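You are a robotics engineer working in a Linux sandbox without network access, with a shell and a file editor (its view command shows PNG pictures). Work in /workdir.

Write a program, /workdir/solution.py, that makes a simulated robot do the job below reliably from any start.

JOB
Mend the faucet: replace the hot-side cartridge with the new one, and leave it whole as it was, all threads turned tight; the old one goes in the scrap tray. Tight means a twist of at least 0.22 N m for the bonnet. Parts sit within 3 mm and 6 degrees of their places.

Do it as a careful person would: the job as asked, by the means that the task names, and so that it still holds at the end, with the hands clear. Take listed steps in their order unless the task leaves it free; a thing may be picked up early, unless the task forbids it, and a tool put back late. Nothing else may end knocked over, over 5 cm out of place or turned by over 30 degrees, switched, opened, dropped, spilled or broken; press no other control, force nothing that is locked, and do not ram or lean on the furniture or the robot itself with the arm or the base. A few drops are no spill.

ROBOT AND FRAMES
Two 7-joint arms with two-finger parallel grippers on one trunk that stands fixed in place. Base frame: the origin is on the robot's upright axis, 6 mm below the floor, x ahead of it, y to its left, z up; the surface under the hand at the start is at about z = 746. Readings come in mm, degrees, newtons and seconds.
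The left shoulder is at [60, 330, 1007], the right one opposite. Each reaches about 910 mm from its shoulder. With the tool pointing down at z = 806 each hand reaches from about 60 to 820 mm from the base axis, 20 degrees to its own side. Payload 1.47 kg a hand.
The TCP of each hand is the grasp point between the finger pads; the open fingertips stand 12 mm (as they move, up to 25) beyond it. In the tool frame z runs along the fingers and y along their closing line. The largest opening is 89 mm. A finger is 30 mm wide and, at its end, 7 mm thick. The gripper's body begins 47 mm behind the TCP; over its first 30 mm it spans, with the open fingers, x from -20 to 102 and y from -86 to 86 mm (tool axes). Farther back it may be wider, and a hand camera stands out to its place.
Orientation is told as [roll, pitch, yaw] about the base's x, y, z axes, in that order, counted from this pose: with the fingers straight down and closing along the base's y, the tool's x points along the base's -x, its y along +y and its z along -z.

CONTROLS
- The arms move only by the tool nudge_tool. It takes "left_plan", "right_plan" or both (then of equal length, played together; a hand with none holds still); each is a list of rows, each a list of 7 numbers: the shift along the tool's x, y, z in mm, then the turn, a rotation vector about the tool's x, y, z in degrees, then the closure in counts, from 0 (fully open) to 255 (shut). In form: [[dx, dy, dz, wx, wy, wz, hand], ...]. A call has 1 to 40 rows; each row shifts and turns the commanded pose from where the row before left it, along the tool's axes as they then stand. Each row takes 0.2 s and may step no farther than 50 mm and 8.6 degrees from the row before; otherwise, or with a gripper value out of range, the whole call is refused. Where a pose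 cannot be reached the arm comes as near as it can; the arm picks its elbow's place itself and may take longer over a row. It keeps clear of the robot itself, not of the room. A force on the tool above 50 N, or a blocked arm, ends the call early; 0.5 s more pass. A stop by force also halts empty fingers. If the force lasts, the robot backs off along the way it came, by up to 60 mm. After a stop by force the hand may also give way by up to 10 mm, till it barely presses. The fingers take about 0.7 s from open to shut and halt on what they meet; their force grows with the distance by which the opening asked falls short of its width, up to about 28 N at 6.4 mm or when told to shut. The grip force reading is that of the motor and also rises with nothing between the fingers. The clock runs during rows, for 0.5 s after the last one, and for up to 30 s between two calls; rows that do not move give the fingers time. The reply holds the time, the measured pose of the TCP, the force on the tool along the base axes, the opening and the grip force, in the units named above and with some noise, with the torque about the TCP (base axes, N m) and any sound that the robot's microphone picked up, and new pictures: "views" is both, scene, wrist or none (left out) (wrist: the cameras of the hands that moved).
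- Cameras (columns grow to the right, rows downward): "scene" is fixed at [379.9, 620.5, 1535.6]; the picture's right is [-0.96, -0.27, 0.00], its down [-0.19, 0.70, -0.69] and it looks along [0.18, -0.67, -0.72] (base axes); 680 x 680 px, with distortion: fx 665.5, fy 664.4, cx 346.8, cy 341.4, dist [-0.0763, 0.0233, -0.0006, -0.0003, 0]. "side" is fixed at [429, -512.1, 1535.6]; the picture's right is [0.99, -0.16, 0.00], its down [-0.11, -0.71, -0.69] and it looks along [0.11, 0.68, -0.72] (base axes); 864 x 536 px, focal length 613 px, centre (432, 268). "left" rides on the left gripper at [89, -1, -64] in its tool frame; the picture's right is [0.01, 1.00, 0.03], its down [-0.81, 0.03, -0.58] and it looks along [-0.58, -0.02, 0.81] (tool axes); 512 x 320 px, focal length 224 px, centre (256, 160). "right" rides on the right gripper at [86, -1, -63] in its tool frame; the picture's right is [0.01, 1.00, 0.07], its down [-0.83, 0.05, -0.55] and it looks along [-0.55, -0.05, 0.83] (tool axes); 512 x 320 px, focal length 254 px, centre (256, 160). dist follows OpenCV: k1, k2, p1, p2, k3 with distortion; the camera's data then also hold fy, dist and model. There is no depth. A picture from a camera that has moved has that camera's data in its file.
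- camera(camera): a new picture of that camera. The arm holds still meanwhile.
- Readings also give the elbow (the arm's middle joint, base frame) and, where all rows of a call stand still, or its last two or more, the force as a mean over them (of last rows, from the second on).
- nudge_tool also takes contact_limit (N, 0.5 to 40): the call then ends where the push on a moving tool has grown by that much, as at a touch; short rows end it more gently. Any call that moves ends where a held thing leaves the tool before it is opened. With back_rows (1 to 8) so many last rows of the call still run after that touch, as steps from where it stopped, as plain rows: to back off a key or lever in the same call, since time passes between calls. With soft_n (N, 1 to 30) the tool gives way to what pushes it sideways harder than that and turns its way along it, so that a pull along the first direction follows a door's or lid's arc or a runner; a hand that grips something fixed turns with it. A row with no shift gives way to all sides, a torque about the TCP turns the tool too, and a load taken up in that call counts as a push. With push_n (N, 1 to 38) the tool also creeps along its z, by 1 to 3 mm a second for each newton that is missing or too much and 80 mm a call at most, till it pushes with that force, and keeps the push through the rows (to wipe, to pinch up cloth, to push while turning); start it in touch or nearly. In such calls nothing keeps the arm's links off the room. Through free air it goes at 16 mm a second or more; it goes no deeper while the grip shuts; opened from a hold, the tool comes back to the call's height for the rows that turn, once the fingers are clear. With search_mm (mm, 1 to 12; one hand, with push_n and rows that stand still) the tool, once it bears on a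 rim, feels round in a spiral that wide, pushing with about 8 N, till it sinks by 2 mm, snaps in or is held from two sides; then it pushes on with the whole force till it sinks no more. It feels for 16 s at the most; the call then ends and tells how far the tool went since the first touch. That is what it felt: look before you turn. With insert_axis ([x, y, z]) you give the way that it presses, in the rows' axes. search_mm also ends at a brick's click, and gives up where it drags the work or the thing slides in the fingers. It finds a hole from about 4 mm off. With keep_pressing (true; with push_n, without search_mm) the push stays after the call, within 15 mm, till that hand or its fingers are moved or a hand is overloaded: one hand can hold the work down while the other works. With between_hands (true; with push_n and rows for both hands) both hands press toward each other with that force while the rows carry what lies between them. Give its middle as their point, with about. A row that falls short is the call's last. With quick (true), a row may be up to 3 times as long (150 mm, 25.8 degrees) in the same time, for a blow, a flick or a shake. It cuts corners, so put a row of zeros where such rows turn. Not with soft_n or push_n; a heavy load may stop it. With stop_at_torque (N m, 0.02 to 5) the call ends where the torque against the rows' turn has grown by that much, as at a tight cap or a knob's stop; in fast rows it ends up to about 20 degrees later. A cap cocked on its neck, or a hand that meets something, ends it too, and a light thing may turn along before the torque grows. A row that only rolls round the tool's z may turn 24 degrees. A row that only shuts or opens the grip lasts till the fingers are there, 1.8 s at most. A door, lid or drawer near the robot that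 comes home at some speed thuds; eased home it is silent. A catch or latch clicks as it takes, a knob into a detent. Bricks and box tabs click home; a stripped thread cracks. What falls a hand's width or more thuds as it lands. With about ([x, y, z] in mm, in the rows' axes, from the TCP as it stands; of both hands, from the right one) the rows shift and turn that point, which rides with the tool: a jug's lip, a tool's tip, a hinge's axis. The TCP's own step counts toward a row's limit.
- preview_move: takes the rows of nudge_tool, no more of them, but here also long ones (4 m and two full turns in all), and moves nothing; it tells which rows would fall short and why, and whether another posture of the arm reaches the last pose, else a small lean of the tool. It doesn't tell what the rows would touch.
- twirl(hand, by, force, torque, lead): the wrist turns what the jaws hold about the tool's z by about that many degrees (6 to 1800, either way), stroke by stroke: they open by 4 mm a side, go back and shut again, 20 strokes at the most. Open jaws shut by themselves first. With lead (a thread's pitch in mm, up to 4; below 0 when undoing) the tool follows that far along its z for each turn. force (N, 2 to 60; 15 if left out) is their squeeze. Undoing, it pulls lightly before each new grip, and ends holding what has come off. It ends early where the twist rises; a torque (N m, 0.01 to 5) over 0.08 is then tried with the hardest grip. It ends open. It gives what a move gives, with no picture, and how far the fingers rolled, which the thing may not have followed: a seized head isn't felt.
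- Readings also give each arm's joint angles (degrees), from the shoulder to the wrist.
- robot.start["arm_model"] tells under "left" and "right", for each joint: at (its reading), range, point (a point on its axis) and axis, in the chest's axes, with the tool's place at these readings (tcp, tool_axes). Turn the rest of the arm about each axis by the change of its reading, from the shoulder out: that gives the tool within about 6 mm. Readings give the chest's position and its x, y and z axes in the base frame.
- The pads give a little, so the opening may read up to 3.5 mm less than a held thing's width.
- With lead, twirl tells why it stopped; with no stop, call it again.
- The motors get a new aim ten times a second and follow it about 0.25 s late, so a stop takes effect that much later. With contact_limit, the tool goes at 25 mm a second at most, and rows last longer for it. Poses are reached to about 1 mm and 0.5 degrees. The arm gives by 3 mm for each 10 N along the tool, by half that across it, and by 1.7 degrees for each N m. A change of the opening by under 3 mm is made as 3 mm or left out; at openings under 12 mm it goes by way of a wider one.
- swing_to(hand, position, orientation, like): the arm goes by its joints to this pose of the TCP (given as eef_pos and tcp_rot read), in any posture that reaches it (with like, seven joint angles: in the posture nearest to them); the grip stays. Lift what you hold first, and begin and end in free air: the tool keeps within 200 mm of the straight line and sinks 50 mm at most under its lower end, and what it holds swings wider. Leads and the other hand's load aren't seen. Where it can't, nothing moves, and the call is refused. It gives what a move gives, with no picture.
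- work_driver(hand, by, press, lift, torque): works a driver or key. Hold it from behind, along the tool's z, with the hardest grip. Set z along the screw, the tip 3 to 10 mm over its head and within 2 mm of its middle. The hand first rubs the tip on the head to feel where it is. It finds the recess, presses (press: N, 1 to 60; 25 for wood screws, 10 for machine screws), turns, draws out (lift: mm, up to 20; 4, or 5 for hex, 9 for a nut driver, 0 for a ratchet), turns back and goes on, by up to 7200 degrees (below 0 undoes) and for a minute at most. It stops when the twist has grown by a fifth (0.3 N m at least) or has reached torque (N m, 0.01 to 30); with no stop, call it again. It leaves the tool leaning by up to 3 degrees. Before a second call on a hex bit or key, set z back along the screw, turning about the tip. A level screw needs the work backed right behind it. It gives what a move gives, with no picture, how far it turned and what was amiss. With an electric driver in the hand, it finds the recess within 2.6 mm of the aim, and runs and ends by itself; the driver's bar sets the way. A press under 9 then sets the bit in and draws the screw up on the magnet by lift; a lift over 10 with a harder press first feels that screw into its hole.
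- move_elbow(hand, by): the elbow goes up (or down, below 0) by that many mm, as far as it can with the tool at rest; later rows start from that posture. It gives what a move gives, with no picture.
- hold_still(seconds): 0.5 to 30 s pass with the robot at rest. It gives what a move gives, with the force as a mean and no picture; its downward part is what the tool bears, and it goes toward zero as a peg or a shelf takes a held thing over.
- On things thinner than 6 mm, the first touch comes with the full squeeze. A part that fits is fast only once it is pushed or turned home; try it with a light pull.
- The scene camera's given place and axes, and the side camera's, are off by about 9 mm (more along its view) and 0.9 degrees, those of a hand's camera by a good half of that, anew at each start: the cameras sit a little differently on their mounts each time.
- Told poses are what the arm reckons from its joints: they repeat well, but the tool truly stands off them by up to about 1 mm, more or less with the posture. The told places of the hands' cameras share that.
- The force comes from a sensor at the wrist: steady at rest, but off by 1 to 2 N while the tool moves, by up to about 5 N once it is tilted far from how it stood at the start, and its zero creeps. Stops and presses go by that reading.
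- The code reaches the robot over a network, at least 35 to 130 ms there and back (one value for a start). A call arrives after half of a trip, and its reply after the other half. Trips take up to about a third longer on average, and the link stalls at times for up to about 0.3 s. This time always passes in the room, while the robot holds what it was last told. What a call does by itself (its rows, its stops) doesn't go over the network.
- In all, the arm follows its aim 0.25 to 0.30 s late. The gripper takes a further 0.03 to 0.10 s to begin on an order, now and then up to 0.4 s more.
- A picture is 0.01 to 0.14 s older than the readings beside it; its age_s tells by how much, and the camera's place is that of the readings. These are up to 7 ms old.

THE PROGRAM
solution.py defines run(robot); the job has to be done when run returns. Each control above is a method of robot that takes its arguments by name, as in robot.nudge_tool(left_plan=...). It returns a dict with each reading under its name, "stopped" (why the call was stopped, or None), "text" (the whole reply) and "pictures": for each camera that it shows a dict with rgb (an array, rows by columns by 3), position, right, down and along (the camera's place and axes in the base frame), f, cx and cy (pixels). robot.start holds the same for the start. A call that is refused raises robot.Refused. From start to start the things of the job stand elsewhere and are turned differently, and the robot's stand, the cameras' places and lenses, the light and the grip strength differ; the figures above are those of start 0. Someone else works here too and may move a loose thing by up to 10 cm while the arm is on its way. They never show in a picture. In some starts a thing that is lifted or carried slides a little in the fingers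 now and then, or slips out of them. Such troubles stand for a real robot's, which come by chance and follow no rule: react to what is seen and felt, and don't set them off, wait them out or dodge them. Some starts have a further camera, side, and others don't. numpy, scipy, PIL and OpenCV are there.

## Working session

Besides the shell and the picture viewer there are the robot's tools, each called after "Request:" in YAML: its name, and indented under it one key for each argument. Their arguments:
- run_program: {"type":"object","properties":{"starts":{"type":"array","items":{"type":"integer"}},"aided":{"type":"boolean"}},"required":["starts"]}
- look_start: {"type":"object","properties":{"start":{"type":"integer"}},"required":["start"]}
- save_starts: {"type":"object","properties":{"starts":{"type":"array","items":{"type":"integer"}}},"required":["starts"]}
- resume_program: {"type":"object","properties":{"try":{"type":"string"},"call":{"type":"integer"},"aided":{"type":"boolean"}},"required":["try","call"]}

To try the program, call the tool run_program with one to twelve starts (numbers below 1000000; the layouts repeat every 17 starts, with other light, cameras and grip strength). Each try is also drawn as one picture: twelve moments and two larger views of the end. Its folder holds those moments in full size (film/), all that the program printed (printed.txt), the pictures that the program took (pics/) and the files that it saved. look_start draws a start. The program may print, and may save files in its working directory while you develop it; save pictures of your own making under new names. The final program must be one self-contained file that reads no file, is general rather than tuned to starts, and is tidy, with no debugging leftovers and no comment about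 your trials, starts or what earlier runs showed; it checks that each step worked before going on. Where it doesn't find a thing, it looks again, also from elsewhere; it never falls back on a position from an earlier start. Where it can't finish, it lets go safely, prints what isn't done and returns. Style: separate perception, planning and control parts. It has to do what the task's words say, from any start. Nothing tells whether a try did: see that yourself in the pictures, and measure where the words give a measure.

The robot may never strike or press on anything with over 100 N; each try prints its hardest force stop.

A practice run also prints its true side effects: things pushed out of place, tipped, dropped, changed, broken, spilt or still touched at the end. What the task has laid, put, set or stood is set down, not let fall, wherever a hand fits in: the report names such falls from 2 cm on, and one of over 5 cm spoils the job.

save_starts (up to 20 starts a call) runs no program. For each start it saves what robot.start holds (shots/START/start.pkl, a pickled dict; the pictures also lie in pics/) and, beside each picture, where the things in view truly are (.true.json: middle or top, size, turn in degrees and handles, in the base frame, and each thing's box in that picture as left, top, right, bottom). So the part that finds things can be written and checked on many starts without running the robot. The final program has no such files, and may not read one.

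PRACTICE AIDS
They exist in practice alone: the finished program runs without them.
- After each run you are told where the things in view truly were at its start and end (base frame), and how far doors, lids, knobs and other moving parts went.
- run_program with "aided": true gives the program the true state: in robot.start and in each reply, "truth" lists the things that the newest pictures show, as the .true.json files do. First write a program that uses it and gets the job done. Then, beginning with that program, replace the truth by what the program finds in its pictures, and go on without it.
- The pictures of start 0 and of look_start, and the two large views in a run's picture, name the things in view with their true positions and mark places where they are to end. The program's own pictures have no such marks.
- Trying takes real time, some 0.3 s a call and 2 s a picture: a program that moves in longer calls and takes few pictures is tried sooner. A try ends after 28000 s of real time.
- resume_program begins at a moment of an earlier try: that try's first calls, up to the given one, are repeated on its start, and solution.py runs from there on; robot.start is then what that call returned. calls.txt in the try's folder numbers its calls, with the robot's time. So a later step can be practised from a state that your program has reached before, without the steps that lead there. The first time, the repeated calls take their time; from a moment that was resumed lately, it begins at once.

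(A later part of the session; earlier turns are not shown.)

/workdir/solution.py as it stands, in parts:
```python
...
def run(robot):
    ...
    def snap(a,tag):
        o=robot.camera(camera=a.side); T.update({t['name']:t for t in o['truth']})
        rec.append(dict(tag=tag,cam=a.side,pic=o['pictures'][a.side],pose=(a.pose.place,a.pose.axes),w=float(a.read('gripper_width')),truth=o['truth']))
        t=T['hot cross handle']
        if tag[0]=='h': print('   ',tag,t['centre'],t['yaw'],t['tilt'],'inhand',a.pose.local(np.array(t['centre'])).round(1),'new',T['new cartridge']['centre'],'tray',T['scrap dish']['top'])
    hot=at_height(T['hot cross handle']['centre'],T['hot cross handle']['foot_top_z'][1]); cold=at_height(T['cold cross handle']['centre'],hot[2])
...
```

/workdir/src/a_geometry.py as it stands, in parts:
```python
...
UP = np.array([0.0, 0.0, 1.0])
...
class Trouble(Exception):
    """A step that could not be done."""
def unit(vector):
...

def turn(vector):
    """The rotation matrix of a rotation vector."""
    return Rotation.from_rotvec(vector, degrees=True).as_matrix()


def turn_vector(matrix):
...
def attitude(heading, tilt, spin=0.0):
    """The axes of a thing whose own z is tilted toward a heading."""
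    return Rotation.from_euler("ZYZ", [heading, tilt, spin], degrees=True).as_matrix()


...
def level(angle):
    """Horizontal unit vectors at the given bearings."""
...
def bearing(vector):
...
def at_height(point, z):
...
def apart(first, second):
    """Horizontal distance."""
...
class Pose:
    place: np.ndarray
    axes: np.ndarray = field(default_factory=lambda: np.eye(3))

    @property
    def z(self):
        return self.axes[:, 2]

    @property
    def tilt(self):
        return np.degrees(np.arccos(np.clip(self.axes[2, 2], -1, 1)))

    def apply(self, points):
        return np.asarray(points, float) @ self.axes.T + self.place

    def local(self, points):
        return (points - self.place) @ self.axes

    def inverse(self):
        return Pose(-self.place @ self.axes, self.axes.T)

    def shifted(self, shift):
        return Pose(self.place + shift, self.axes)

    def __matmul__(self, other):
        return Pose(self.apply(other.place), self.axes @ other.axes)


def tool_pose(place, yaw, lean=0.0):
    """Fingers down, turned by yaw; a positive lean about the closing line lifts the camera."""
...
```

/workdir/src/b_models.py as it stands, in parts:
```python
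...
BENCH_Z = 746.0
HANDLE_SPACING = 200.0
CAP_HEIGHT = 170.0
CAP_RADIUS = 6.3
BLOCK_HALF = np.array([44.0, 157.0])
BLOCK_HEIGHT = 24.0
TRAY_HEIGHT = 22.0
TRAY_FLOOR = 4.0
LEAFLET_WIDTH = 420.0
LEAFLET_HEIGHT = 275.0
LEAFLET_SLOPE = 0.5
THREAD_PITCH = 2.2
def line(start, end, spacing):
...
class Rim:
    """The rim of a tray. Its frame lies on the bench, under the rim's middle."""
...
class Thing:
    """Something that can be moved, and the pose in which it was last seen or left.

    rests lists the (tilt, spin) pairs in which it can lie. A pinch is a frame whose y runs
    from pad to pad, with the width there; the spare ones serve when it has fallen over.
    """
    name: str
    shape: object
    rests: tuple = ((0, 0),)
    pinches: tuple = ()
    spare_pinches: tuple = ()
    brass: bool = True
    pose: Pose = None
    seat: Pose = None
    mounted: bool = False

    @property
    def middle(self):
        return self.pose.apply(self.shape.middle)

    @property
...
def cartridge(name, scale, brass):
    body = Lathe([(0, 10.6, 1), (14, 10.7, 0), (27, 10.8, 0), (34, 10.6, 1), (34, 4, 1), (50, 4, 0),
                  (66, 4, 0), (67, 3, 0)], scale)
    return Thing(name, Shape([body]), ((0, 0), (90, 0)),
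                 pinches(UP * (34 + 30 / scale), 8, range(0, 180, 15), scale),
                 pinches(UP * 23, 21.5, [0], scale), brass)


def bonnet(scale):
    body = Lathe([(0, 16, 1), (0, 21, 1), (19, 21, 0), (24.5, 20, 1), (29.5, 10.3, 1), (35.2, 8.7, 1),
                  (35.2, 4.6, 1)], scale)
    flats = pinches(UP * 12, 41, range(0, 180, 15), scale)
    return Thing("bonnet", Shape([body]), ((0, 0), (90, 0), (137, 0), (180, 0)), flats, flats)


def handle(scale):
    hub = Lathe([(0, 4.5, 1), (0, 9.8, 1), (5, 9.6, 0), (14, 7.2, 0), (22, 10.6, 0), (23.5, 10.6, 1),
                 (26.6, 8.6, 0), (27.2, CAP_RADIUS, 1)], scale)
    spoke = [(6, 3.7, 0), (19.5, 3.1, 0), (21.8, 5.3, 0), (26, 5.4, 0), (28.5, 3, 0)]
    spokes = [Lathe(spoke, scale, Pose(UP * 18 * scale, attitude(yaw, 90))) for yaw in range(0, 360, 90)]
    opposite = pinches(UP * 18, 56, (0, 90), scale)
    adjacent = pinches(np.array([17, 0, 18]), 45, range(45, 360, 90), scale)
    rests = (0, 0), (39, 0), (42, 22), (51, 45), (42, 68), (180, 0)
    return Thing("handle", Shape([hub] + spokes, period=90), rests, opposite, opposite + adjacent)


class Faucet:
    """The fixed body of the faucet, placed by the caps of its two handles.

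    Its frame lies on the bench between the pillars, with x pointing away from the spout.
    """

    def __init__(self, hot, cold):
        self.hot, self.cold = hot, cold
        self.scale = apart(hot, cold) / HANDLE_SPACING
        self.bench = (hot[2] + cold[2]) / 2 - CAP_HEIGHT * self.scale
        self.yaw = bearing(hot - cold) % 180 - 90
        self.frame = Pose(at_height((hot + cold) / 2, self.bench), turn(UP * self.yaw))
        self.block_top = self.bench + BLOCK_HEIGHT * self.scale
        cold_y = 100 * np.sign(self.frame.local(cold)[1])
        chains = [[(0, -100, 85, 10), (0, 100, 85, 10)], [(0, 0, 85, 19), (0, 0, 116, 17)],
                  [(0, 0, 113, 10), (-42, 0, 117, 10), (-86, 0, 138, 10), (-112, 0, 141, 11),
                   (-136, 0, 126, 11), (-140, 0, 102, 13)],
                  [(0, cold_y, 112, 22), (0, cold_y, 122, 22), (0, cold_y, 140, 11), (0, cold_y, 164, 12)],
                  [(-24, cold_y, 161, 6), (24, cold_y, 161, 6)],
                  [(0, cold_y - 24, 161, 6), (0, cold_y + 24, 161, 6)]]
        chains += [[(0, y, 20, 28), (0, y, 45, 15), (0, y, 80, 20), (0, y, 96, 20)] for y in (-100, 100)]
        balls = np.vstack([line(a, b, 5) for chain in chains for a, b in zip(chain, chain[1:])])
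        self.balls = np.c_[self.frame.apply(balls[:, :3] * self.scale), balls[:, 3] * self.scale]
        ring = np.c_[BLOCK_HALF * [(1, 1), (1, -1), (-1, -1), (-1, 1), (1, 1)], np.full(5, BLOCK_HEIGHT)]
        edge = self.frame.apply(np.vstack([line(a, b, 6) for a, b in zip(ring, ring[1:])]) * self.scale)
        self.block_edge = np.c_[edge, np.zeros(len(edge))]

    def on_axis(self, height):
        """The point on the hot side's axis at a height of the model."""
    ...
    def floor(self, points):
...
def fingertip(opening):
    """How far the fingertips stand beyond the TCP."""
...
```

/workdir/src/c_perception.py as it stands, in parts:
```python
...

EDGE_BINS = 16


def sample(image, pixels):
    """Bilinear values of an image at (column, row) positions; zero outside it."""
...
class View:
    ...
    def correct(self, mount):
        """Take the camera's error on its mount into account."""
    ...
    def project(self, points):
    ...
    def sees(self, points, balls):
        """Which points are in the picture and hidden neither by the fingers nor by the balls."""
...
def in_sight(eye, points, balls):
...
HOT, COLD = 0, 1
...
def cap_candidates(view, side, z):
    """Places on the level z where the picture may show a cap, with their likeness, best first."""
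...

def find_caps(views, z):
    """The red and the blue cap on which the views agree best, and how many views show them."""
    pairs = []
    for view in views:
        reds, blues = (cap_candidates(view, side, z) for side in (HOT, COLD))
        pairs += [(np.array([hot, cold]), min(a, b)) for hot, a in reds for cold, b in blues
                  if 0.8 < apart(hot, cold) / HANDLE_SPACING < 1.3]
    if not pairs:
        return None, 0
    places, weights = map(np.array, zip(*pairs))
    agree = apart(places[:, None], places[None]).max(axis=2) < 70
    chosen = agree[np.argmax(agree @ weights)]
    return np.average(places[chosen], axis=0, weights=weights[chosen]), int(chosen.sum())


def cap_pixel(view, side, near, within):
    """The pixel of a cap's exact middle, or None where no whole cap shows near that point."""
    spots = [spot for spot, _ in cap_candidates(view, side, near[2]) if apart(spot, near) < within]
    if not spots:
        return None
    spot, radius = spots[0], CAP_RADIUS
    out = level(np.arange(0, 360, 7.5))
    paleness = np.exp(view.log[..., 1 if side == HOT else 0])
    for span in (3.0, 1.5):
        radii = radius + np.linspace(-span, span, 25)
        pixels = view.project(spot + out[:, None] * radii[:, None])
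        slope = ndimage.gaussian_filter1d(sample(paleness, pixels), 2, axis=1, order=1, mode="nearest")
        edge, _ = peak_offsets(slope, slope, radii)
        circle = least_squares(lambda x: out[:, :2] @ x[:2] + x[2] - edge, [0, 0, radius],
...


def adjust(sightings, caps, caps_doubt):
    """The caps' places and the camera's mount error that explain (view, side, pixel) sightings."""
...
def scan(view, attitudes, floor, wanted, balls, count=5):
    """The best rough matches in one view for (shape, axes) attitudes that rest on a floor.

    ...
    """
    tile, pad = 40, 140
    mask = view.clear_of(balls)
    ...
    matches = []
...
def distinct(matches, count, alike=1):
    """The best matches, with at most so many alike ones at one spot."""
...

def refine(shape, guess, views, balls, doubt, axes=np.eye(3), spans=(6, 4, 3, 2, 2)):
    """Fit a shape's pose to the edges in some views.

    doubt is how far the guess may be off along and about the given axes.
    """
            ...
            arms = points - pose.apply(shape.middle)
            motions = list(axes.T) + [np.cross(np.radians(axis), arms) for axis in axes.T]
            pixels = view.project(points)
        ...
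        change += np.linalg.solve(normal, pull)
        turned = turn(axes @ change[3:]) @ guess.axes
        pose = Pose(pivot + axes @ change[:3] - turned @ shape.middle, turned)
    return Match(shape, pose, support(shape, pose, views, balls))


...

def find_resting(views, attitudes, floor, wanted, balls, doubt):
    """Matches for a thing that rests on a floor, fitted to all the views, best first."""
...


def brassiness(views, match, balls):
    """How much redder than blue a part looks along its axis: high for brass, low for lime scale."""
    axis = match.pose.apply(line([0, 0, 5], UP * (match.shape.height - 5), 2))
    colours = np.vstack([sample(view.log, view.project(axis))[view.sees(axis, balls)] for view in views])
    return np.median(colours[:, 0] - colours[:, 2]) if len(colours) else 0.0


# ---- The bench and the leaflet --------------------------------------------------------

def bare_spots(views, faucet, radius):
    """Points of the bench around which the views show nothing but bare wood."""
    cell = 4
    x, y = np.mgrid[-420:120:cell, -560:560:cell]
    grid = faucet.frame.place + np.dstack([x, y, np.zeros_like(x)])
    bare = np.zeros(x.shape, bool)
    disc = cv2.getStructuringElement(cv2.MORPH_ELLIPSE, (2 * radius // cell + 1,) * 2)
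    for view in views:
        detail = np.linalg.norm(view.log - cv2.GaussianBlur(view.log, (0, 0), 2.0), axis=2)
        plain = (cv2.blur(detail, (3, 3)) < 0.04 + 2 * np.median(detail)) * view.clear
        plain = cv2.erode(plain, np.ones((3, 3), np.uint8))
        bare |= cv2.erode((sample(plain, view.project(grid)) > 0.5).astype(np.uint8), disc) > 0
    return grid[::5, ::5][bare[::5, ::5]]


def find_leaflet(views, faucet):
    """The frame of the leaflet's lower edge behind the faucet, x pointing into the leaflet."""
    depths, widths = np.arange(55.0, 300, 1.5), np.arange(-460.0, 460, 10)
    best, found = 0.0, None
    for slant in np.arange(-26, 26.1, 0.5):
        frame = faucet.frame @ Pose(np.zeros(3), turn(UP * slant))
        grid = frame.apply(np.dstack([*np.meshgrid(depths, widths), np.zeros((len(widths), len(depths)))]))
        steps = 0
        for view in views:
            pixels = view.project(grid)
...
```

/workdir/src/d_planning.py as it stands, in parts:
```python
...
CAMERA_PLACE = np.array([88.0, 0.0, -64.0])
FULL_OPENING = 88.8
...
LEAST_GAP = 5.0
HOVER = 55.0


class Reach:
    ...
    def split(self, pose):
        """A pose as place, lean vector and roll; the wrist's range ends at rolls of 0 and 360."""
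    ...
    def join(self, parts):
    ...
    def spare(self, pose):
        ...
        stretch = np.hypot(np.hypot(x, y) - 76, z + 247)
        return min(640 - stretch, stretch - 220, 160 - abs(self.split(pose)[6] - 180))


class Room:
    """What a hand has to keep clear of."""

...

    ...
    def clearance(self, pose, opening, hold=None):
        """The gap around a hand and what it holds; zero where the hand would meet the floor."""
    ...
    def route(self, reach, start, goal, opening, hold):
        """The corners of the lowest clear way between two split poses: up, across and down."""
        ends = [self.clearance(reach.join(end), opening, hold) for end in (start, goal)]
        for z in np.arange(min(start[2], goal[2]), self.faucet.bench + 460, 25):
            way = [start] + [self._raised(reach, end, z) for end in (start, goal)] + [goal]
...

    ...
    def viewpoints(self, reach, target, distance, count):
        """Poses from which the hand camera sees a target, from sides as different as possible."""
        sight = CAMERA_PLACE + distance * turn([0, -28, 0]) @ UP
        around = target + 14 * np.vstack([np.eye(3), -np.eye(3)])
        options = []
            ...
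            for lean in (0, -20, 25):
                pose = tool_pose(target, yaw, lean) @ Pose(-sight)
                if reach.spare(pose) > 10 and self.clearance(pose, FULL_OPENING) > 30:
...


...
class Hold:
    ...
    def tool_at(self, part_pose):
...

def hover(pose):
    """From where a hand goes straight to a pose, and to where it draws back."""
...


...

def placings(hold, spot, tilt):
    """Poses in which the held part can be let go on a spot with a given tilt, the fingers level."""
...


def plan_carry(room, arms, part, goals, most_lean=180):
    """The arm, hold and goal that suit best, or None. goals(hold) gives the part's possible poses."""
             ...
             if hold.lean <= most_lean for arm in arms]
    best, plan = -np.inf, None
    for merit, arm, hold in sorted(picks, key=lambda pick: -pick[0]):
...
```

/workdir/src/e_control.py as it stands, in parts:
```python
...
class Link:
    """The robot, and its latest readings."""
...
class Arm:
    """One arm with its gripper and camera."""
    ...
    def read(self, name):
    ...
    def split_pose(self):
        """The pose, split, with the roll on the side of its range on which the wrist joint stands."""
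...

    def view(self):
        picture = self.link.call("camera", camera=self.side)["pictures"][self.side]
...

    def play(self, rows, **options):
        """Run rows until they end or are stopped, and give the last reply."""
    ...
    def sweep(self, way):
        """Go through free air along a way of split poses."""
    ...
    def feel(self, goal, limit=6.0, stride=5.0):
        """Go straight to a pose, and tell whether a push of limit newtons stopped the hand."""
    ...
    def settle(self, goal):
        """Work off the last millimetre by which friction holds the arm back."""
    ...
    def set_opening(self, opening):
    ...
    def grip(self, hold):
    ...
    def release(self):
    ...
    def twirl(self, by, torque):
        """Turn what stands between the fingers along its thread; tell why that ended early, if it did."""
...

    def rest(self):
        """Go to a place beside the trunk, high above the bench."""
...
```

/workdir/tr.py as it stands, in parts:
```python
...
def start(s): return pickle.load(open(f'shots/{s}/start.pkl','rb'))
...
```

```bash
cd /workdir && python - <<'E'
p='src/a_geometry.py'; s=open(p).read()
s=s.replace("return Rotation.from_rotvec(vector, degrees=True).as_matrix()","return cv2.Rodrigues(np.radians(vector, dtype=float))[0]")
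s=s.replace('''    return Rotation.from_euler("ZYZ", [heading, tilt, spin], degrees=True).as_matrix()''','''    return turn(UP * heading) @ turn([0, tilt, 0]) @ turn(UP * spin)''')
open(p,'w').write(s)

p='src/b_models.py'; s=open(p).read()
s=s.replace('''    brass: bool = True
''','''    lift: float = 50.0
    brass: bool = False
''')
s=s.replace('''the spare ones serve when it has fallen over.
''','''the spare ones serve when it has fallen over.
    lift is how far a part has to rise to be well clear of its seat.
''')
s=s.replace("[0], scale), brass)","[0], scale), 50, brass)")
s=s.replace("flats, flats)","flats, flats, 85, True)")
s=s.replace("opposite + adjacent)","opposite + adjacent, 45, True)")
s=s.replace("CAP_RADIUS = 6.3\n","CAP_RADIUS = 6.3\nHANDLE_SEAT = 142.8\nBONNET_SEAT = 103.0\nTHREAD_START = 108.7\nCARTRIDGE_SEAT = 91.7\nSOCKET_TOP = 115.3\nSTEM_TOP = 158.7\n")
s=s.replace('''class Faucet:''','''def tray():
    return Thing("scrap tray", Rim(116, 86))


class Faucet:''')
open(p,'w').write(s)

p='src/c_perception.py'; s=open(p).read()
a=s.index('def find_caps'); b=s.index('def cap_pixel')
s=s[:a]+'''def find_caps(view, z):
    """The likeliest pair of a red and a blue cap, taken to lie at level z, or None."""
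    reds, blues = (cap_candidates(view, side, z) for side in (HOT, COLD))
    pairs = [(a * b, np.array([hot, cold])) for hot, a in reds for cold, b in blues
             if 0.75 < apart(hot, cold) / HANDLE_SPACING < 1.4]
    return max(pairs, key=lambda pair: pair[0])[1] if pairs else None


'''+s[b:]
a=s.index('def find_resting'); b=s.index('# ---- The bench and the leaflet')
s=s[:a]+'''def brassiness(views, match, balls):
    """How much redder than blue a thing looks along its axis: high for brass, low for grey."""
    axis = match.pose.apply(line(UP * 4, 1.5 * match.shape.middle, 2))
    colours = np.vstack([sample(view.log, view.project(axis))[view.sees(axis, balls)] for view in views])
    return np.median(colours[:, 0] - colours[:, 2]) if len(colours) else 0.0


def fit_resting(shape, guess, views, balls):
    """Fit a thing that stands or lies near a guess."""
    rocking = 8 if shape.period > 1 and guess.tilt > 10 else 0.01
    return refine(shape, guess, views, balls, [8, 8, 0.2 + rocking / 4, rocking, rocking, 10])


def find_resting(thing, views, faucet, wanted, balls):
    """Matches for a thing on the bench or on the faucet's block, fitted to all views, best first."""
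    attitudes = [(thing.shape, axes) for axes in thing.attitudes()]
    rough = [match for view in views for floor in (faucet.bench, faucet.block_top)
             for match in scan(view, attitudes, floor, lambda p: wanted(p) & (faucet.floor(p) == floor), balls)]
    fitted = [fit_resting(thing.shape, match.pose, views, balls) for match in distinct(rough, 24, alike=5)]
    for match in fitted:
        wrong_colour = (brassiness(views, match, balls) - 0.6) * (-1 if thing.brass else 1)
        match.score -= np.clip(wrong_colour, 0, 0.3)
    return distinct(fitted, 3)


def fit_in_hand(view, shape, expected):
    """Where a held part is now; it may have slid down between the fingers."""
    fits = [refine(shape, expected.shifted(-UP * slide), [view], NO_BALLS, [0.15, 0.15, 2, 0.01, 0.01, 0.01], (3, 2))
            for slide in range(-3, 20, 3)]
    return max(fits, key=lambda fit: fit.score - 0.002 * abs(fit.pose.place - expected.place)[2])


'''+s[b:]
s=s.replace("EDGE_BINS = 16\n","EDGE_BINS = 16\nNO_BALLS = np.zeros((0, 4))\n")
s=s.replace("doubt, axes=np.eye(3), spans","doubt, spans").replace("along and about the given axes","along and about the base's axes")
s=s.replace("list(axes.T) + [np.cross(np.radians(axis), arms) for axis in axes.T]","list(np.eye(3)) + [np.cross(np.radians(axis), arms) for axis in np.eye(3)]")
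s=s.replace("turn(axes @ change[3:])","turn(change[3:])").replace("pivot + axes @ change[:3]","pivot + change[:3]")
s=s.replace("tile, pad = 40, 140","tile, pad = 64, 200")
open(p,'w').write(s)

p='src/d_planning.py'; s=open(p).read()
s=s.replace("HOVER = 55.0\n","")
a=s.index('def hover'); b=s.index('def placings')
s=s[:a]+'''def hover(faucet, hold, part_pose):
    """From where a hand goes straight to take or leave a part, and to where it draws back."""
    pose = hold.tool_at(part_pose)
    is_seat = apart(part_pose.place, faucet.hot) < 10
    return pose.shifted(hold.part.lift * (UP if is_seat else unit(0.5 * UP - pose.z)))


def ease(room, reach, hold, part_pose):
    """How well a hand can take or leave a part at a pose; minus infinity where it cannot."""
    pose, above = hold.tool_at(part_pose), hover(room.faucet, hold, part_pose)
    spare = min(reach.spare(pose), reach.spare(above))
    if spare < 0:
        return -np.inf
    gap = min(25.0, room.clearance(above, hold.width, hold))
    for place in np.linspace(pose.place, above.place, 4):
        gap = min(gap, room.clearance(Pose(place, pose.axes), hold.opening))
        if gap < LEAST_GAP:
            return -np.inf
    seen = in_sight(above.apply(CAMERA_PLACE), part_pose.apply(hold.part.shape.points[::20]), room.balls).mean()
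    return gap / 10 + min(spare, 50) / 50 + seen - (180 - pose.tilt) / 40


'''+s[b:]
a=s.index('    best, plan = -np.inf, None')
s=s[:a]+'''    plans = []
    for merit, arm, hold in sorted(picks, key=lambda pick: -pick[0]):
        if np.isinf(merit) or len(plans) == 8:
            break
        totals = [(merit + ease(room, arm.reach, hold, goal), goal) for goal in goals(hold)]
        total, goal = max(totals, key=lambda option: option[0], default=(-np.inf, None))
        if np.isfinite(total):
            plans.append((total, (arm, hold, goal)))
    return max(plans, key=lambda plan: plan[0])[1] if plans else None


def seatings(hold):
    """The poses in which a held part fits its seat: a round one turned any way."""
    seat = hold.part.seat
    is_round = hold.part.shape.period == 1
    return [Pose(seat.place, turn(UP * yaw)) for yaw in range(0, 360, 15)] if is_round else [seat]


def tray_spots(tray_thing):
    """Points on the tray's floor, well inside its rim, the middle first."""
    return tray_thing.pose.apply([(x, 0, TRAY_FLOOR) for x in (0, -24, 24)])


def free_spots(room, bare, near, count):
    """Bare points of the bench with room around them, the nearest first."""
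    spots = []
    for spot in sorted(bare, key=lambda point: apart(point, near)):
        roomy = (apart(room.solids[:, :3], spot) - room.solids[:, 3]).min() > 70
        if roomy and room.leaflet.local(spot)[0] < -120 and all(apart(spot, other) > 70 for other in spots):
            spots.append(spot)
    return spots[:count]


'''
s=s.replace("for z in np.arange(min(start[2], goal[2]), self.faucet.bench + 460, 25):","for z in self.faucet.bench + np.arange(160, 460, 25):")
s=s.replace("640 - stretch","645 - stretch")
s=s.replace('''        sight = CAMERA_PLACE + distance * turn([0, -28, 0]) @ UP
''','').replace("tool_pose(target, yaw, lean) @ Pose(-sight)","aimed_at(target, distance, yaw, lean)")
s=s.replace('''class Room:''','''def aimed_at(target, distance, yaw, lean):
    """The tool's pose in which its camera has a target in the free middle of the picture."""
    return tool_pose(target, yaw, lean) @ Pose(-CAMERA_PLACE - distance * turn([0, -30, 0]) @ UP)


class Room:''')
open(p,'w').write(s)
E
cat > src/f_job.py <<'E'
# ======================================================================================
# The job
# ======================================================================================

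TIGHTENING_TORQUE = 0.4
TIGHT_ENOUGH = 0.28
SURE_SCORE = 0.36


class Workplace:
    """Takes the hands about the bench and keeps track of where things are."""

    def __init__(self, arms):
        self.arms = arms
        self.faucet = self.leaflet = self.bare = None
        self.things, self.overview = [], []

    def room(self, without=None):
        return Room(self.faucet, self.leaflet, [thing for thing in self.things if thing is not without])

    def nearest_arm(self, point):
        return min(self.arms, key=lambda arm: apart(arm.reach.shoulder, point))

    def make_way(self, arm):
        for other in self.arms:
            if other is not arm and not other.is_resting:
                self.go(other, other.rest_pose)

    def go(self, arm, goal):
        way = [arm.split_pose, arm.reach.split(goal)]
        if self.faucet:
            way = self.room(arm.hold and arm.hold.part).route(arm.reach, *way, arm.opening, arm.hold)
        arm.sweep(way)

    def travel(self, arm, goal):
        self.make_way(arm)
        self.go(arm, goal)

    def views_from(self, arm, poses):
        views = []
        for pose in sorted(poses, key=lambda pose: abs(arm.reach.split(pose)[6] - arm.split_pose[6])):
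            self.travel(arm, pose)
            if arm.asked < FULL_OPENING:
                arm.set_opening(FULL_OPENING)
            views.append(arm.view())
        return views

    # ---- The faucet ----

    def spot_faucet(self):
        """Look down on the bench, stretch by stretch, until a picture shows both caps."""
        for x in (650, 480):
            for y in (60, 300, -180, 180, -60, 520, -420):
                target = np.array([x, y, BENCH_Z + CAP_HEIGHT])
                arm = self.nearest_arm(target)
                view, = self.views_from(arm, [aimed_at(target, 250, 180, 30)])
                caps = find_caps(view, target[2])
                if caps is not None:
                    return Faucet(*caps), view
        raise Trouble("the faucet is nowhere to be seen")

    def sight_caps(self, arm, target, distance, count, within):
        """Views around a target, and the (view, side, pixel) sightings of the caps in them."""
        views = self.views_from(arm, self.room().viewpoints(arm.reach, target, distance, count))
        sightings = [(view, side, cap_pixel(view, side, cap, within))
                     for view in views for side, cap in enumerate(self.faucet.caps)]
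        return views, [sighting for sighting in sightings if sighting[2] is not None]

    def measure_faucet(self):
        """Place the faucet and the nearer hand's camera: from afar, from near by, and by touch."""
        self.faucet = None
        self.faucet, first = self.spot_faucet()
        self.leaflet = find_leaflet([first], self.faucet)
        arm = self.nearest_arm(self.faucet.hot)
        self.overview, far = self.sight_caps(arm, self.faucet.caps.mean(axis=0), 220, 4, 60)
        caps, arm.mount, _ = adjust(far, self.faucet.caps, 30)
        self.faucet = Faucet(*caps)
        close_views, close = self.sight_caps(arm, self.faucet.hot, 135, 4, 20)
        caps, arm.mount, miss = adjust(far + close, caps, 30)
        if len(far) < 4 or len(close) < 2 or miss > 0.6:
            raise Trouble("the pictures of the faucet do not agree")
        self.faucet = Faucet(*caps)
        caps[:, 2] = self.feel_top(arm, self.faucet.hot)
        caps, arm.mount, _ = adjust(far + close, caps, [30, 30, 0.2] * 2)
        self.faucet = Faucet(*caps)
        for view in self.overview + close_views:
            view.correct(arm.mount)
        self.leaflet = find_leaflet(self.overview, self.faucet)
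        self.bare = bare_spots(self.overview + close_views, self.faucet, 44)
        return close_views

    def feel_top(self, arm, top, pushes=()):
        """The height of a top under the shut fingertips, after pressing on it with some forces."""
        tip = UP * fingertip(0)
        above = arm.reach.join(np.r_[top + tip + UP * 18, 0, 0, 0, np.clip(arm.split_pose[6], 40, 320)])
        self.travel(arm, above)
        arm.set_opening(0)
        arm.settle(above)
        for force in (*pushes, 3):
            if not arm.feel(above.shifted(-UP * (28 + force)), force, stride=1.5):
                raise Trouble("the fingertips met nothing on the faucet")
            height = (arm.pose.place - tip)[2]
            arm.feel(arm.pose.shifted(UP * 4), 40)
        arm.slide(above)
        return height

    # ---- Loose things ----

    def calibrate(self, arm):
        """Measure how the second hand's camera sits, once the faucet's place is known."""
        if arm.mount is None:
            sightings = [sighting for distance in (220, 140)
                         for sighting in self.sight_caps(arm, self.faucet.cold, distance, 3, 20)[1]]
            arm.mount = adjust(sightings, self.faucet.caps, 0.3)[1]

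    def look(self, target, distance):
        """Two views of a target, by the working hand if it can get them."""
        options = [(arm, self.room().viewpoints(arm.reach, target, distance, 2)) for arm in self.arms]
        arm, poses = max(options, key=lambda option: (len(option[1]), option[0].mount is not None))
        self.calibrate(arm)
        return self.views_from(arm, poses)

    def outlooks(self, last_seen):
        """Sets of views: around where a thing was last seen, then all over the bench."""
        yield self.overview if last_seen is None else self.look(at_height(last_seen, self.faucet.bench), 300)
        for x, y in ((-120, 0), (50, 0), (-60, 240), (-60, -240), (-300, 150), (-300, -150), (-150, 480), (-150, -480)):
            yield self.look(self.faucet.frame.apply([x, y, 0]), 320)

    def find(self, thing):
        """Search for a loose thing, and make sure of it from near by."""
        last_seen = thing.middle if thing.pose else None
        thing.pose = None
        balls = self.room().balls
        ruled_out = [other.middle for other in self.things if other.pose and other.pinches and thing.pinches]

        def open_bench(points):
            wanted = (self.leaflet.local(points)[..., 0] < 0) & (apart(points, self.faucet.frame.place) < 620)
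            return wanted & np.all([apart(points, spot) > 22 for spot in ruled_out], axis=0)

        for views in self.outlooks(last_seen):
            for rough in find_resting(thing, views, self.faucet, open_bench, balls):
                if rough.score < 0.7 * SURE_SCORE:
                    break
                close = self.look(rough.middle, 150 + np.ptp(thing.shape.points, axis=0).max())
                matches = find_resting(thing, close, self.faucet, lambda p: apart(p, rough.middle) < 35, balls)
                if matches and matches[0].score > SURE_SCORE:
                    thing.pose = matches[0].pose
                    return
        raise Trouble(f"the {thing.name} is nowhere to be seen")

    def confirm(self, thing, views):
        """Whether some views show a thing about where it is thought to be; if so, note just where."""
        match = fit_resting(thing.shape, thing.pose, views, self.room(thing).balls)
        confirmed = match.score > 0.85 * SURE_SCORE and apart(match.middle, thing.middle) < 12
        if confirmed:
            thing.pose = match.pose
        return confirmed


class Repair:
    """The steps of the repair. Each may be tried again after a mishap."""

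    def __init__(self, robot):
        link = Link(robot)
        self.arms = [Arm(link, side) for side in ("left", "right")]
        self.place = Workplace(self.arms)
        self.handle = self.bonnet = self.old = self.new = self.tray = None

    @property
    def faucet(self):
        return self.place.faucet

    def steps(self):
        return [("find the faucet", self.find_faucet),
                ("find the new cartridge", lambda: self.place.find(self.new)),
                ("find the scrap tray", lambda: self.place.find(self.tray)),
                ("pull the handle off", lambda: self.take_off(self.handle)),
                ("unscrew the bonnet", lambda: self.take_off(self.bonnet)),
                ("put the old cartridge in the tray", self.scrap),
                ("seat the new cartridge", lambda: self.fit(self.new, self.press_cartridge)),
                ("screw the bonnet tight", lambda: self.fit(self.bonnet, self.tighten_bonnet)),
                ("press the handle on", lambda: self.fit(self.handle, self.press_handle))]

    def find_faucet(self):
        views = self.place.measure_faucet()
        scale = self.faucet.scale
        self.handle, self.bonnet, self.tray = handle(scale), bonnet(scale), tray()
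        self.old, self.new = cartridge("old cartridge", scale, False), cartridge("new cartridge", scale, True)
        self.place.things = [self.handle, self.bonnet, self.old, self.new, self.tray]
        for part, height in ((self.handle, HANDLE_SEAT), (self.bonnet, BONNET_SEAT), (self.old, CARTRIDGE_SEAT)):
            part.pose = part.seat = Pose(self.faucet.on_axis(height))
            part.mounted = True
        self.new.seat = self.old.seat
        fits = [refine(self.handle.shape, Pose(self.handle.seat.place, turn(UP * yaw)), views, NO_BALLS,
                       [0.01] * 5 + [10]) for yaw in range(0, 90, 10)]
        self.handle.pose = self.handle.seat = max(fits, key=lambda fit: fit.score).pose

    # ---- Taking and leaving ----

    def plan(self, part, goals, most_lean=180):
        """A way to carry a part, by the working hand if it has one."""
        if part.pose is None:
            self.place.find(part)
        for arm in sorted(self.arms, key=lambda arm: apart(arm.reach.shoulder, self.faucet.hot)):
            plan = plan_carry(self.place.room(part), [arm], part, goals, most_lean)
            if plan:
                return plan
        return None

    def reach_for(self, arm, hold):
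        """Bring the open fingers around a part, after a last look at it."""
        part = hold.part
        self.place.calibrate(arm)
        self.place.travel(arm, hover(self.faucet, hold, part.pose), hold.opening)
        if not part.mounted and not self.place.confirm(part, [arm.view()]):
            self.place.find(part)
            raise Trouble(f"the {part.name} had moved")
        arm.slide(hover(self.faucet, hold, part.pose))
        arm.slide(hold.tool_at(part.pose), 5)
        arm.settle(hold.tool_at(part.pose))

    def pick(self, arm, hold):
        part = hold.part
        self.reach_for(arm, hold)
        if part is self.bonnet and part.mounted:
            self.unscrew(arm)
            part.pose = fit_in_hand(arm.view(), part.shape, arm.pose @ hold.pose).pose
        arm.grip(hold)
        seen = refine(part.shape, part.pose, [arm.view()], NO_BALLS, [1, 1, 0.01, 0.01, 0.01, 2]).pose
        hold.pose = arm.pose.inverse() @ seen
        arm.slide(hover(self.faucet, hold, seen), 40 if part.mounted else 12)
        part.mounted = False

    def unscrew(self, arm):
        for _ in range(3):
            if "come off" in (arm.twirl(-900, 1.0) or ""):
                return
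        raise Trouble("the bonnet does not come off")

    def bring_over(self, arm, goal):
        """Carry the held part to just above a pose, and see how it sits in the fingers by now."""
        hold = arm.hold
        self.place.travel(arm, hover(self.faucet, hold, goal))
        view = arm.view()
        hold.pose = arm.pose.inverse() @ fit_in_hand(view, hold.part.shape, arm.pose @ hold.pose).pose
        return view

    def set_down(self, arm, goal):
        hold = arm.hold
        pose = hold.tool_at(goal)
        arm.slide(pose.shifted(UP * 7), 4)
        if not arm.feel(pose.shifted(-UP * 10), 3.5, stride=1.5):
            raise Trouble(f"the {hold.part.name} found no floor")
        self.let_go(arm, goal)

    def let_go(self, arm, goal):
        hold = arm.hold
        left = arm.pose @ hold.pose
        hold.part.pose = Pose(at_height(left.place, goal.place[2]), left.axes)
        arm.release()
        arm.slide(hover(self.faucet, hold, left))

    def parkings(self, part, tilt):
        """A function that gives the poses in which a held part can be left on the open bench."""
        shoulder = self.place.nearest_arm(self.faucet.hot).reach.shoulder
        near = self.faucet.hot + 150 * level(bearing(shoulder - self.faucet.hot))
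        spots = free_spots(self.place.room(part), self.place.bare, near, 4)
        return lambda hold: [pose for spot in spots for pose in placings(hold, spot, tilt)]

    def park(self, part):
        """Move a part to the open bench: upright if one grip can do that, else on its side."""
        plan = self.plan(part, self.parkings(part, 0)) or self.plan(part, self.parkings(part, 86))
        if not plan:
            raise Trouble(f"no hand can get at the {part.name}")
        arm, hold, goal = plan
        self.pick(arm, hold)
        self.bring_over(arm, goal)
        self.set_down(arm, goal)

    def take_off(self, part):
        if part.mounted:
            self.park(part)

    def scrap(self):
        def in_tray(hold):
            return [pose for spot in tray_spots(self.tray) for pose in placings(hold, spot, 0)]

        for _ in range(5):
            plan = self.plan(self.old, in_tray)
            if plan:
                break
            self.park(self.old)
        arm, hold, goal = plan
        self.pick(arm, hold)
        if not self.place.confirm(self.tray, [self.bring_over(arm, goal)]):
            raise Trouble("the tray had moved")
        self.set_down(arm, goal)
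        self.place.confirm(self.old, [arm.view()])

    # ---- Putting together ----

    def fit(self, part, fasten):
        if not part.mounted:
            for _ in range(5):
                plan = self.plan(part, seatings, most_lean=1)
                if plan:
                    break
                self.park(part)
            arm, hold, goal = plan
            self.pick(arm, hold)
            self.bring_over(arm, goal)
            self.insert(arm, goal)
        fasten(self.place.nearest_arm(self.faucet.hot))

    def insert(self, arm, goal):
        hold, part = arm.hold, arm.hold.part
        home = hold.tool_at(goal)
        entry = (self.faucet.on_axis(SOCKET_TOP if part is self.new else STEM_TOP) - goal.place)[2]
        slack = 3 + (THREAD_START - BONNET_SEAT) * self.faucet.scale * (part is self.bonnet)
        arm.slide(home.shifted(UP * (entry + 5)), 4)
        arm.settle(home.shifted(UP * (entry + 4)))
        arm.feel(home.shifted(-UP * 3), 4, stride=2)
        if (arm.pose.place - home.place)[2] > slack:
            arm.play([[0] * 6] * 10, push_n=15, search_mm=3)
        if (arm.pose.place - home.place)[2] > slack:
            raise Trouble(f"the {part.name} does not go home")
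        part.mounted = True
        if part is self.bonnet:
            arm.hold = None
            part.pose = part.seat
        else:
            self.let_go(arm, goal)

    def press_cartridge(self, arm):
        top = self.faucet.on_axis(STEM_TOP)
        if self.place.feel_top(arm, top, [25]) > top[2] + 1.5:
            raise Trouble("the new cartridge stands too high")

    def tighten_bonnet(self, arm):
        for _ in range(3):
            if arm.twirl(720, TIGHTENING_TORQUE):
                break
        arm.set_opening(20)
        arm.play([[0, 0, 0, 0, 0, 1]] * 20, stop_at_torque=0.35)
        arm.set_opening(70)
        arm.slide(arm.pose.shifted(UP * 80))

    def press_handle(self, arm):
        if self.place.feel_top(arm, self.faucet.hot, [36]) > self.faucet.hot[2] + 0.7:
            raise Trouble("the handle stands too high")


def run(robot):
    repair = Repair(robot)
    for name, step in repair.steps():
        print("STEP", name)
        step()
    repair.place.make_way(None)
E
python - <<'E'
p='/workdir/src/e_control.py'; s=open(p).read()
a=s.index('    def rest(self)')
s=s[:a].rstrip()+'\n\n\n'
s=s.replace('''    def view(self):''','''    @property
    def rest_pose(self):
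        """A pose beside the trunk, high above the bench."""
        place = self.reach.shoulder + [260, 140 * self.reach.sign, 100]
        return self.reach.join(np.r_[place, 0, 0, 0, np.clip(self.split_pose[6], 40, 320)])

    @property
    def is_resting(self):
        return np.linalg.norm(self.pose.place - self.rest_pose.place) < 30

    def view(self):''')
open(p,'w').write(s)
p='/workdir/src/f_job.py'; s=open(p).read()
a=s.index('    def go(self'); b=s.index('    # ---- The faucet')
s=s[:a]+'''    def go(self, arm, goal):
        way = [arm.split_pose, arm.reach.split(goal)]
        if self.faucet:
            way = self.room(arm.hold and arm.hold.part).route(arm.reach, *way, arm.opening, arm.hold)
        arm.sweep(way)

    def travel(self, arm, goal, opening=None):
        """Take a hand to a pose; where the opening is to change, it goes with the narrower one."""
        self.make_way(arm)
        if opening is not None and opening < arm.asked:
            arm.set_opening(opening)
        self.go(arm, goal)
        if opening is not None and opening > arm.asked:
            arm.set_opening(opening)

    def views_from(self, arm, poses):
        views = []
        for pose in sorted(poses, key=lambda pose: arm.reach.split(pose)[6], reverse=bool(arm.split_pose[6] > 180)):
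            self.travel(arm, pose, FULL_OPENING)
            views.append(arm.view())
        return views

'''+s[b:]
s=s.replace('''        self.travel(arm, above)
        arm.set_opening(0)
''','''        self.travel(arm, above, 0)
''')
open(p,'w').write(s)
p='/workdir/src/b_models.py'; s=open(p).read()
s=s.replace("self.hot, self.cold = hot, cold","self.hot, self.cold = self.caps = np.array([hot, cold])")
open(p,'w').write(s)
E
cat > dev/harness.py <<'E'


# ---- development harness ----
import sys, pickle, time, traceback
np.set_printoptions(suppress=True, precision=1, linewidth=220)
_REC = []; _T = {}; _N = [0]; _DEPTH=[0]
def _truth(reply):
    ch = []
    for t in reply.get('truth', []) or []:
        n = t['name']
        if n == 'bonnet':
            c = _T.get('cold cross handle')
            if c is None or apart(np.array(t['centre']), np.array(c['centre'])) < 6: continue
        if n in ('bonnet', 'hot cross handle', 'cold cross handle', 'new cartridge', 'hot-side cartridge', 'scrap dish'):
            key = lambda t: ([int(v) for v in t.get('centre', t.get('top'))], int(t.get('yaw', 0)), t.get('tilt'))
            if n not in _T or key(_T[n]) != key(t): ch.append((n[:5], *key(t)))
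            _T[n] = t
    if ch: print('      T', *ch)
_call = Link.call
def _logged(self, control, **a):
    r = _call(self, control, **a); _N[0] += 1
    side = a.get('hand') or a.get('camera') or ('left' if 'left_plan' in a else 'right')
    st = [f.name for f in traceback.extract_stack()[:-1] if f.name not in ('play', 'follow', 'w', '<lambda>', 'go')][-3:]
    if control != 'camera':
        extra = [l[:110] for l in r['text'].split('\n') if not l.startswith(('left_', 'right_', 'chest', 'time_s')) and 'joints allow' not in l]
        extra = [('TOUCH' + e[14:18] if 'changed by as much' in e else e) for e in extra]
        o = {k[:6]: (len(v) if k.endswith('plan') else v) for k, v in a.items() if k != 'hand'}
        g = lambda n: np.array(r[f'{side}_{n}'])
        print(f"#{_N[0]} t{r['time_s']:.0f}", '>'.join(st), *[f'{k}={v}' for k, v in o.items()], g('eef_pos'), g('tcp_rot'), 'F', g('force'), 'Mz', g('moment')[2], 'w', g('gripper_width'), *extra)
    else: print(f'#{_N[0]} pic', side)
    _truth(r)
    return r
Link.call = _logged
_view = Arm.view
def _v(self):
    v = _view(self); v.n = _N[0]
    _REC.append(dict(n=_N[0], cam=self.side, pic=self.link.readings['pictures'][self.side], pose=(v.tool.place, v.tool.axes), w=v.opening, truth=dict(_T), mount=self.mount and (self.mount.place, self.mount.axes),
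                     tag=traceback.extract_stack()[-2].name))
    return v
Arm.view = _v
def _wrap(owner, name, fmt):
    f = owner[name] if isinstance(owner, dict) else getattr(owner, name)
    def w(*a, **k):
        t = time.process_time(); _DEPTH[0] += 1
        try: r = f(*a, **k)
        finally: _DEPTH[0] -= 1
        if not _DEPTH[0]: print('   *', name, fmt(r, *a), '%.1fs' % (time.process_time() - t))
        return r
    if isinstance(owner, dict): owner[name] = w
    else: setattr(owner, name, w)
_m = lambda m: f'{m.middle} tilt{m.pose.tilt:.0f} yaw{bearing(m.pose.axes[:, 0]):.0f} s{m.score:.2f}'
_G = globals()
_wrap(_G, 'adjust', lambda r, s, *a: f'n={[x[1] for x in s]} {r[0].ravel()} mount {r[1].place} {turn_vector(r[1].axes)} rms {r[2]:.2f}')
_wrap(_G, 'find_caps', lambda r, *a: None if r is None else r.ravel())
_wrap(_G, 'find_leaflet', lambda r, v, F: f'{F.frame.local(r.place)} {bearing(r.axes[:, 0]):.0f} bench {F.bench:.1f} scale {F.scale:.3f}')
_wrap(_G, 'bare_spots', lambda r, *a: len(r))
_wrap(_G, 'find_resting', lambda r, th, vs, F, w, b: th.name + ' ' + ' | '.join(_m(m) + ' b%.2f' % brassiness(vs, m, b) for m in r))
_wrap(_G, 'refine', lambda r, s, g, *a: f'{_m(r)} d{r.pose.place - g.place}')
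_wrap(_G, 'fit_in_hand', lambda r, v, s, g: f'{_m(r)} d{r.pose.place - g.place}')
_wrap(_G, 'plan_carry', lambda r, *a: r and f'held{r[-2].pose.place} lean{r[-2].lean:.0f} goal{r[-1].place} tilt{r[-1].tilt:.0f}')
_run = run
def run(robot):
    out = sys.stdout; sys.stdout = open('log.txt', 'w', buffering=1); t = time.time()
    _truth(robot.start); _truth(robot.start)
    try: _run(robot)
    except Exception: traceback.print_exc(file=sys.stdout); print(traceback.format_exc()[-300:], file=out)
    print('END real %.0f s cpu %.0f' % (time.time() - t, time.process_time()))
    pickle.dump(_REC, open('rec.pkl', 'wb'))
E
cat > build.sh <<'E'
#!/bin/bash
# usage: build.sh [extra dev files]
cd /workdir; cat src/*.py "$@" > solution.py; python -c "import ast;ast.parse(open('/workdir/solution.py').read())"; wc -l solution.py
E
chmod +x build.sh; ./build.sh dev/harness.py
```

```text
1512 solution.py
```

Request:
run_program:
  starts: [3]
  aided: true

```text
start 3: the program ran to its end; ended at 556 s after 170 calls; force stops 0; side effects: none; picture: runs/012_start3/film.png
truly, at the start (base frame, mm): new cartridge middle [520.0, 213.0, 767.0], turned -90.0 degrees; bonnet middle [634.0, 159.0, 858.0], turned -13.0 degrees; hot cross handle middle [634.0, 159.0, 894.0], turned -90.0 degrees; bonnet middle [633.0, -47.0, 857.0], turned -90.0 degrees; cold cross handle middle [633.0, -47.0, 894.0], turned -90.0 degrees; scrap dish top [551.0, -177.0, 736.0], turned -76.0 degrees
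truly, at the end (base frame, mm): new cartridge middle [634.0, 160.0, 861.0], turned -91.0 degrees; bonnet middle [634.0, 159.0, 857.0], turned -12.0 degrees; hot cross handle middle [634.0, 159.0, 894.0], turned -91.0 degrees; bonnet middle [633.0, -47.0, 857.0], turned -90.0 degrees; cold cross handle middle [633.0, -47.0, 894.0], turned -90.0 degrees; hot-side cartridge middle [541.0, -158.0, 771.0], turned -180.0 degrees; scrap dish top [551.0, -177.0, 736.0], turned -76.0 degrees; dark slat middle [551.0, -445.0, 739.0], turned -175.0 degrees; dark slat middle [558.0, -501.0, 739.0], turned -168.0 degrees; dark slat middle [548.0, -374.0, 739.0], turned -171.0 degrees
```

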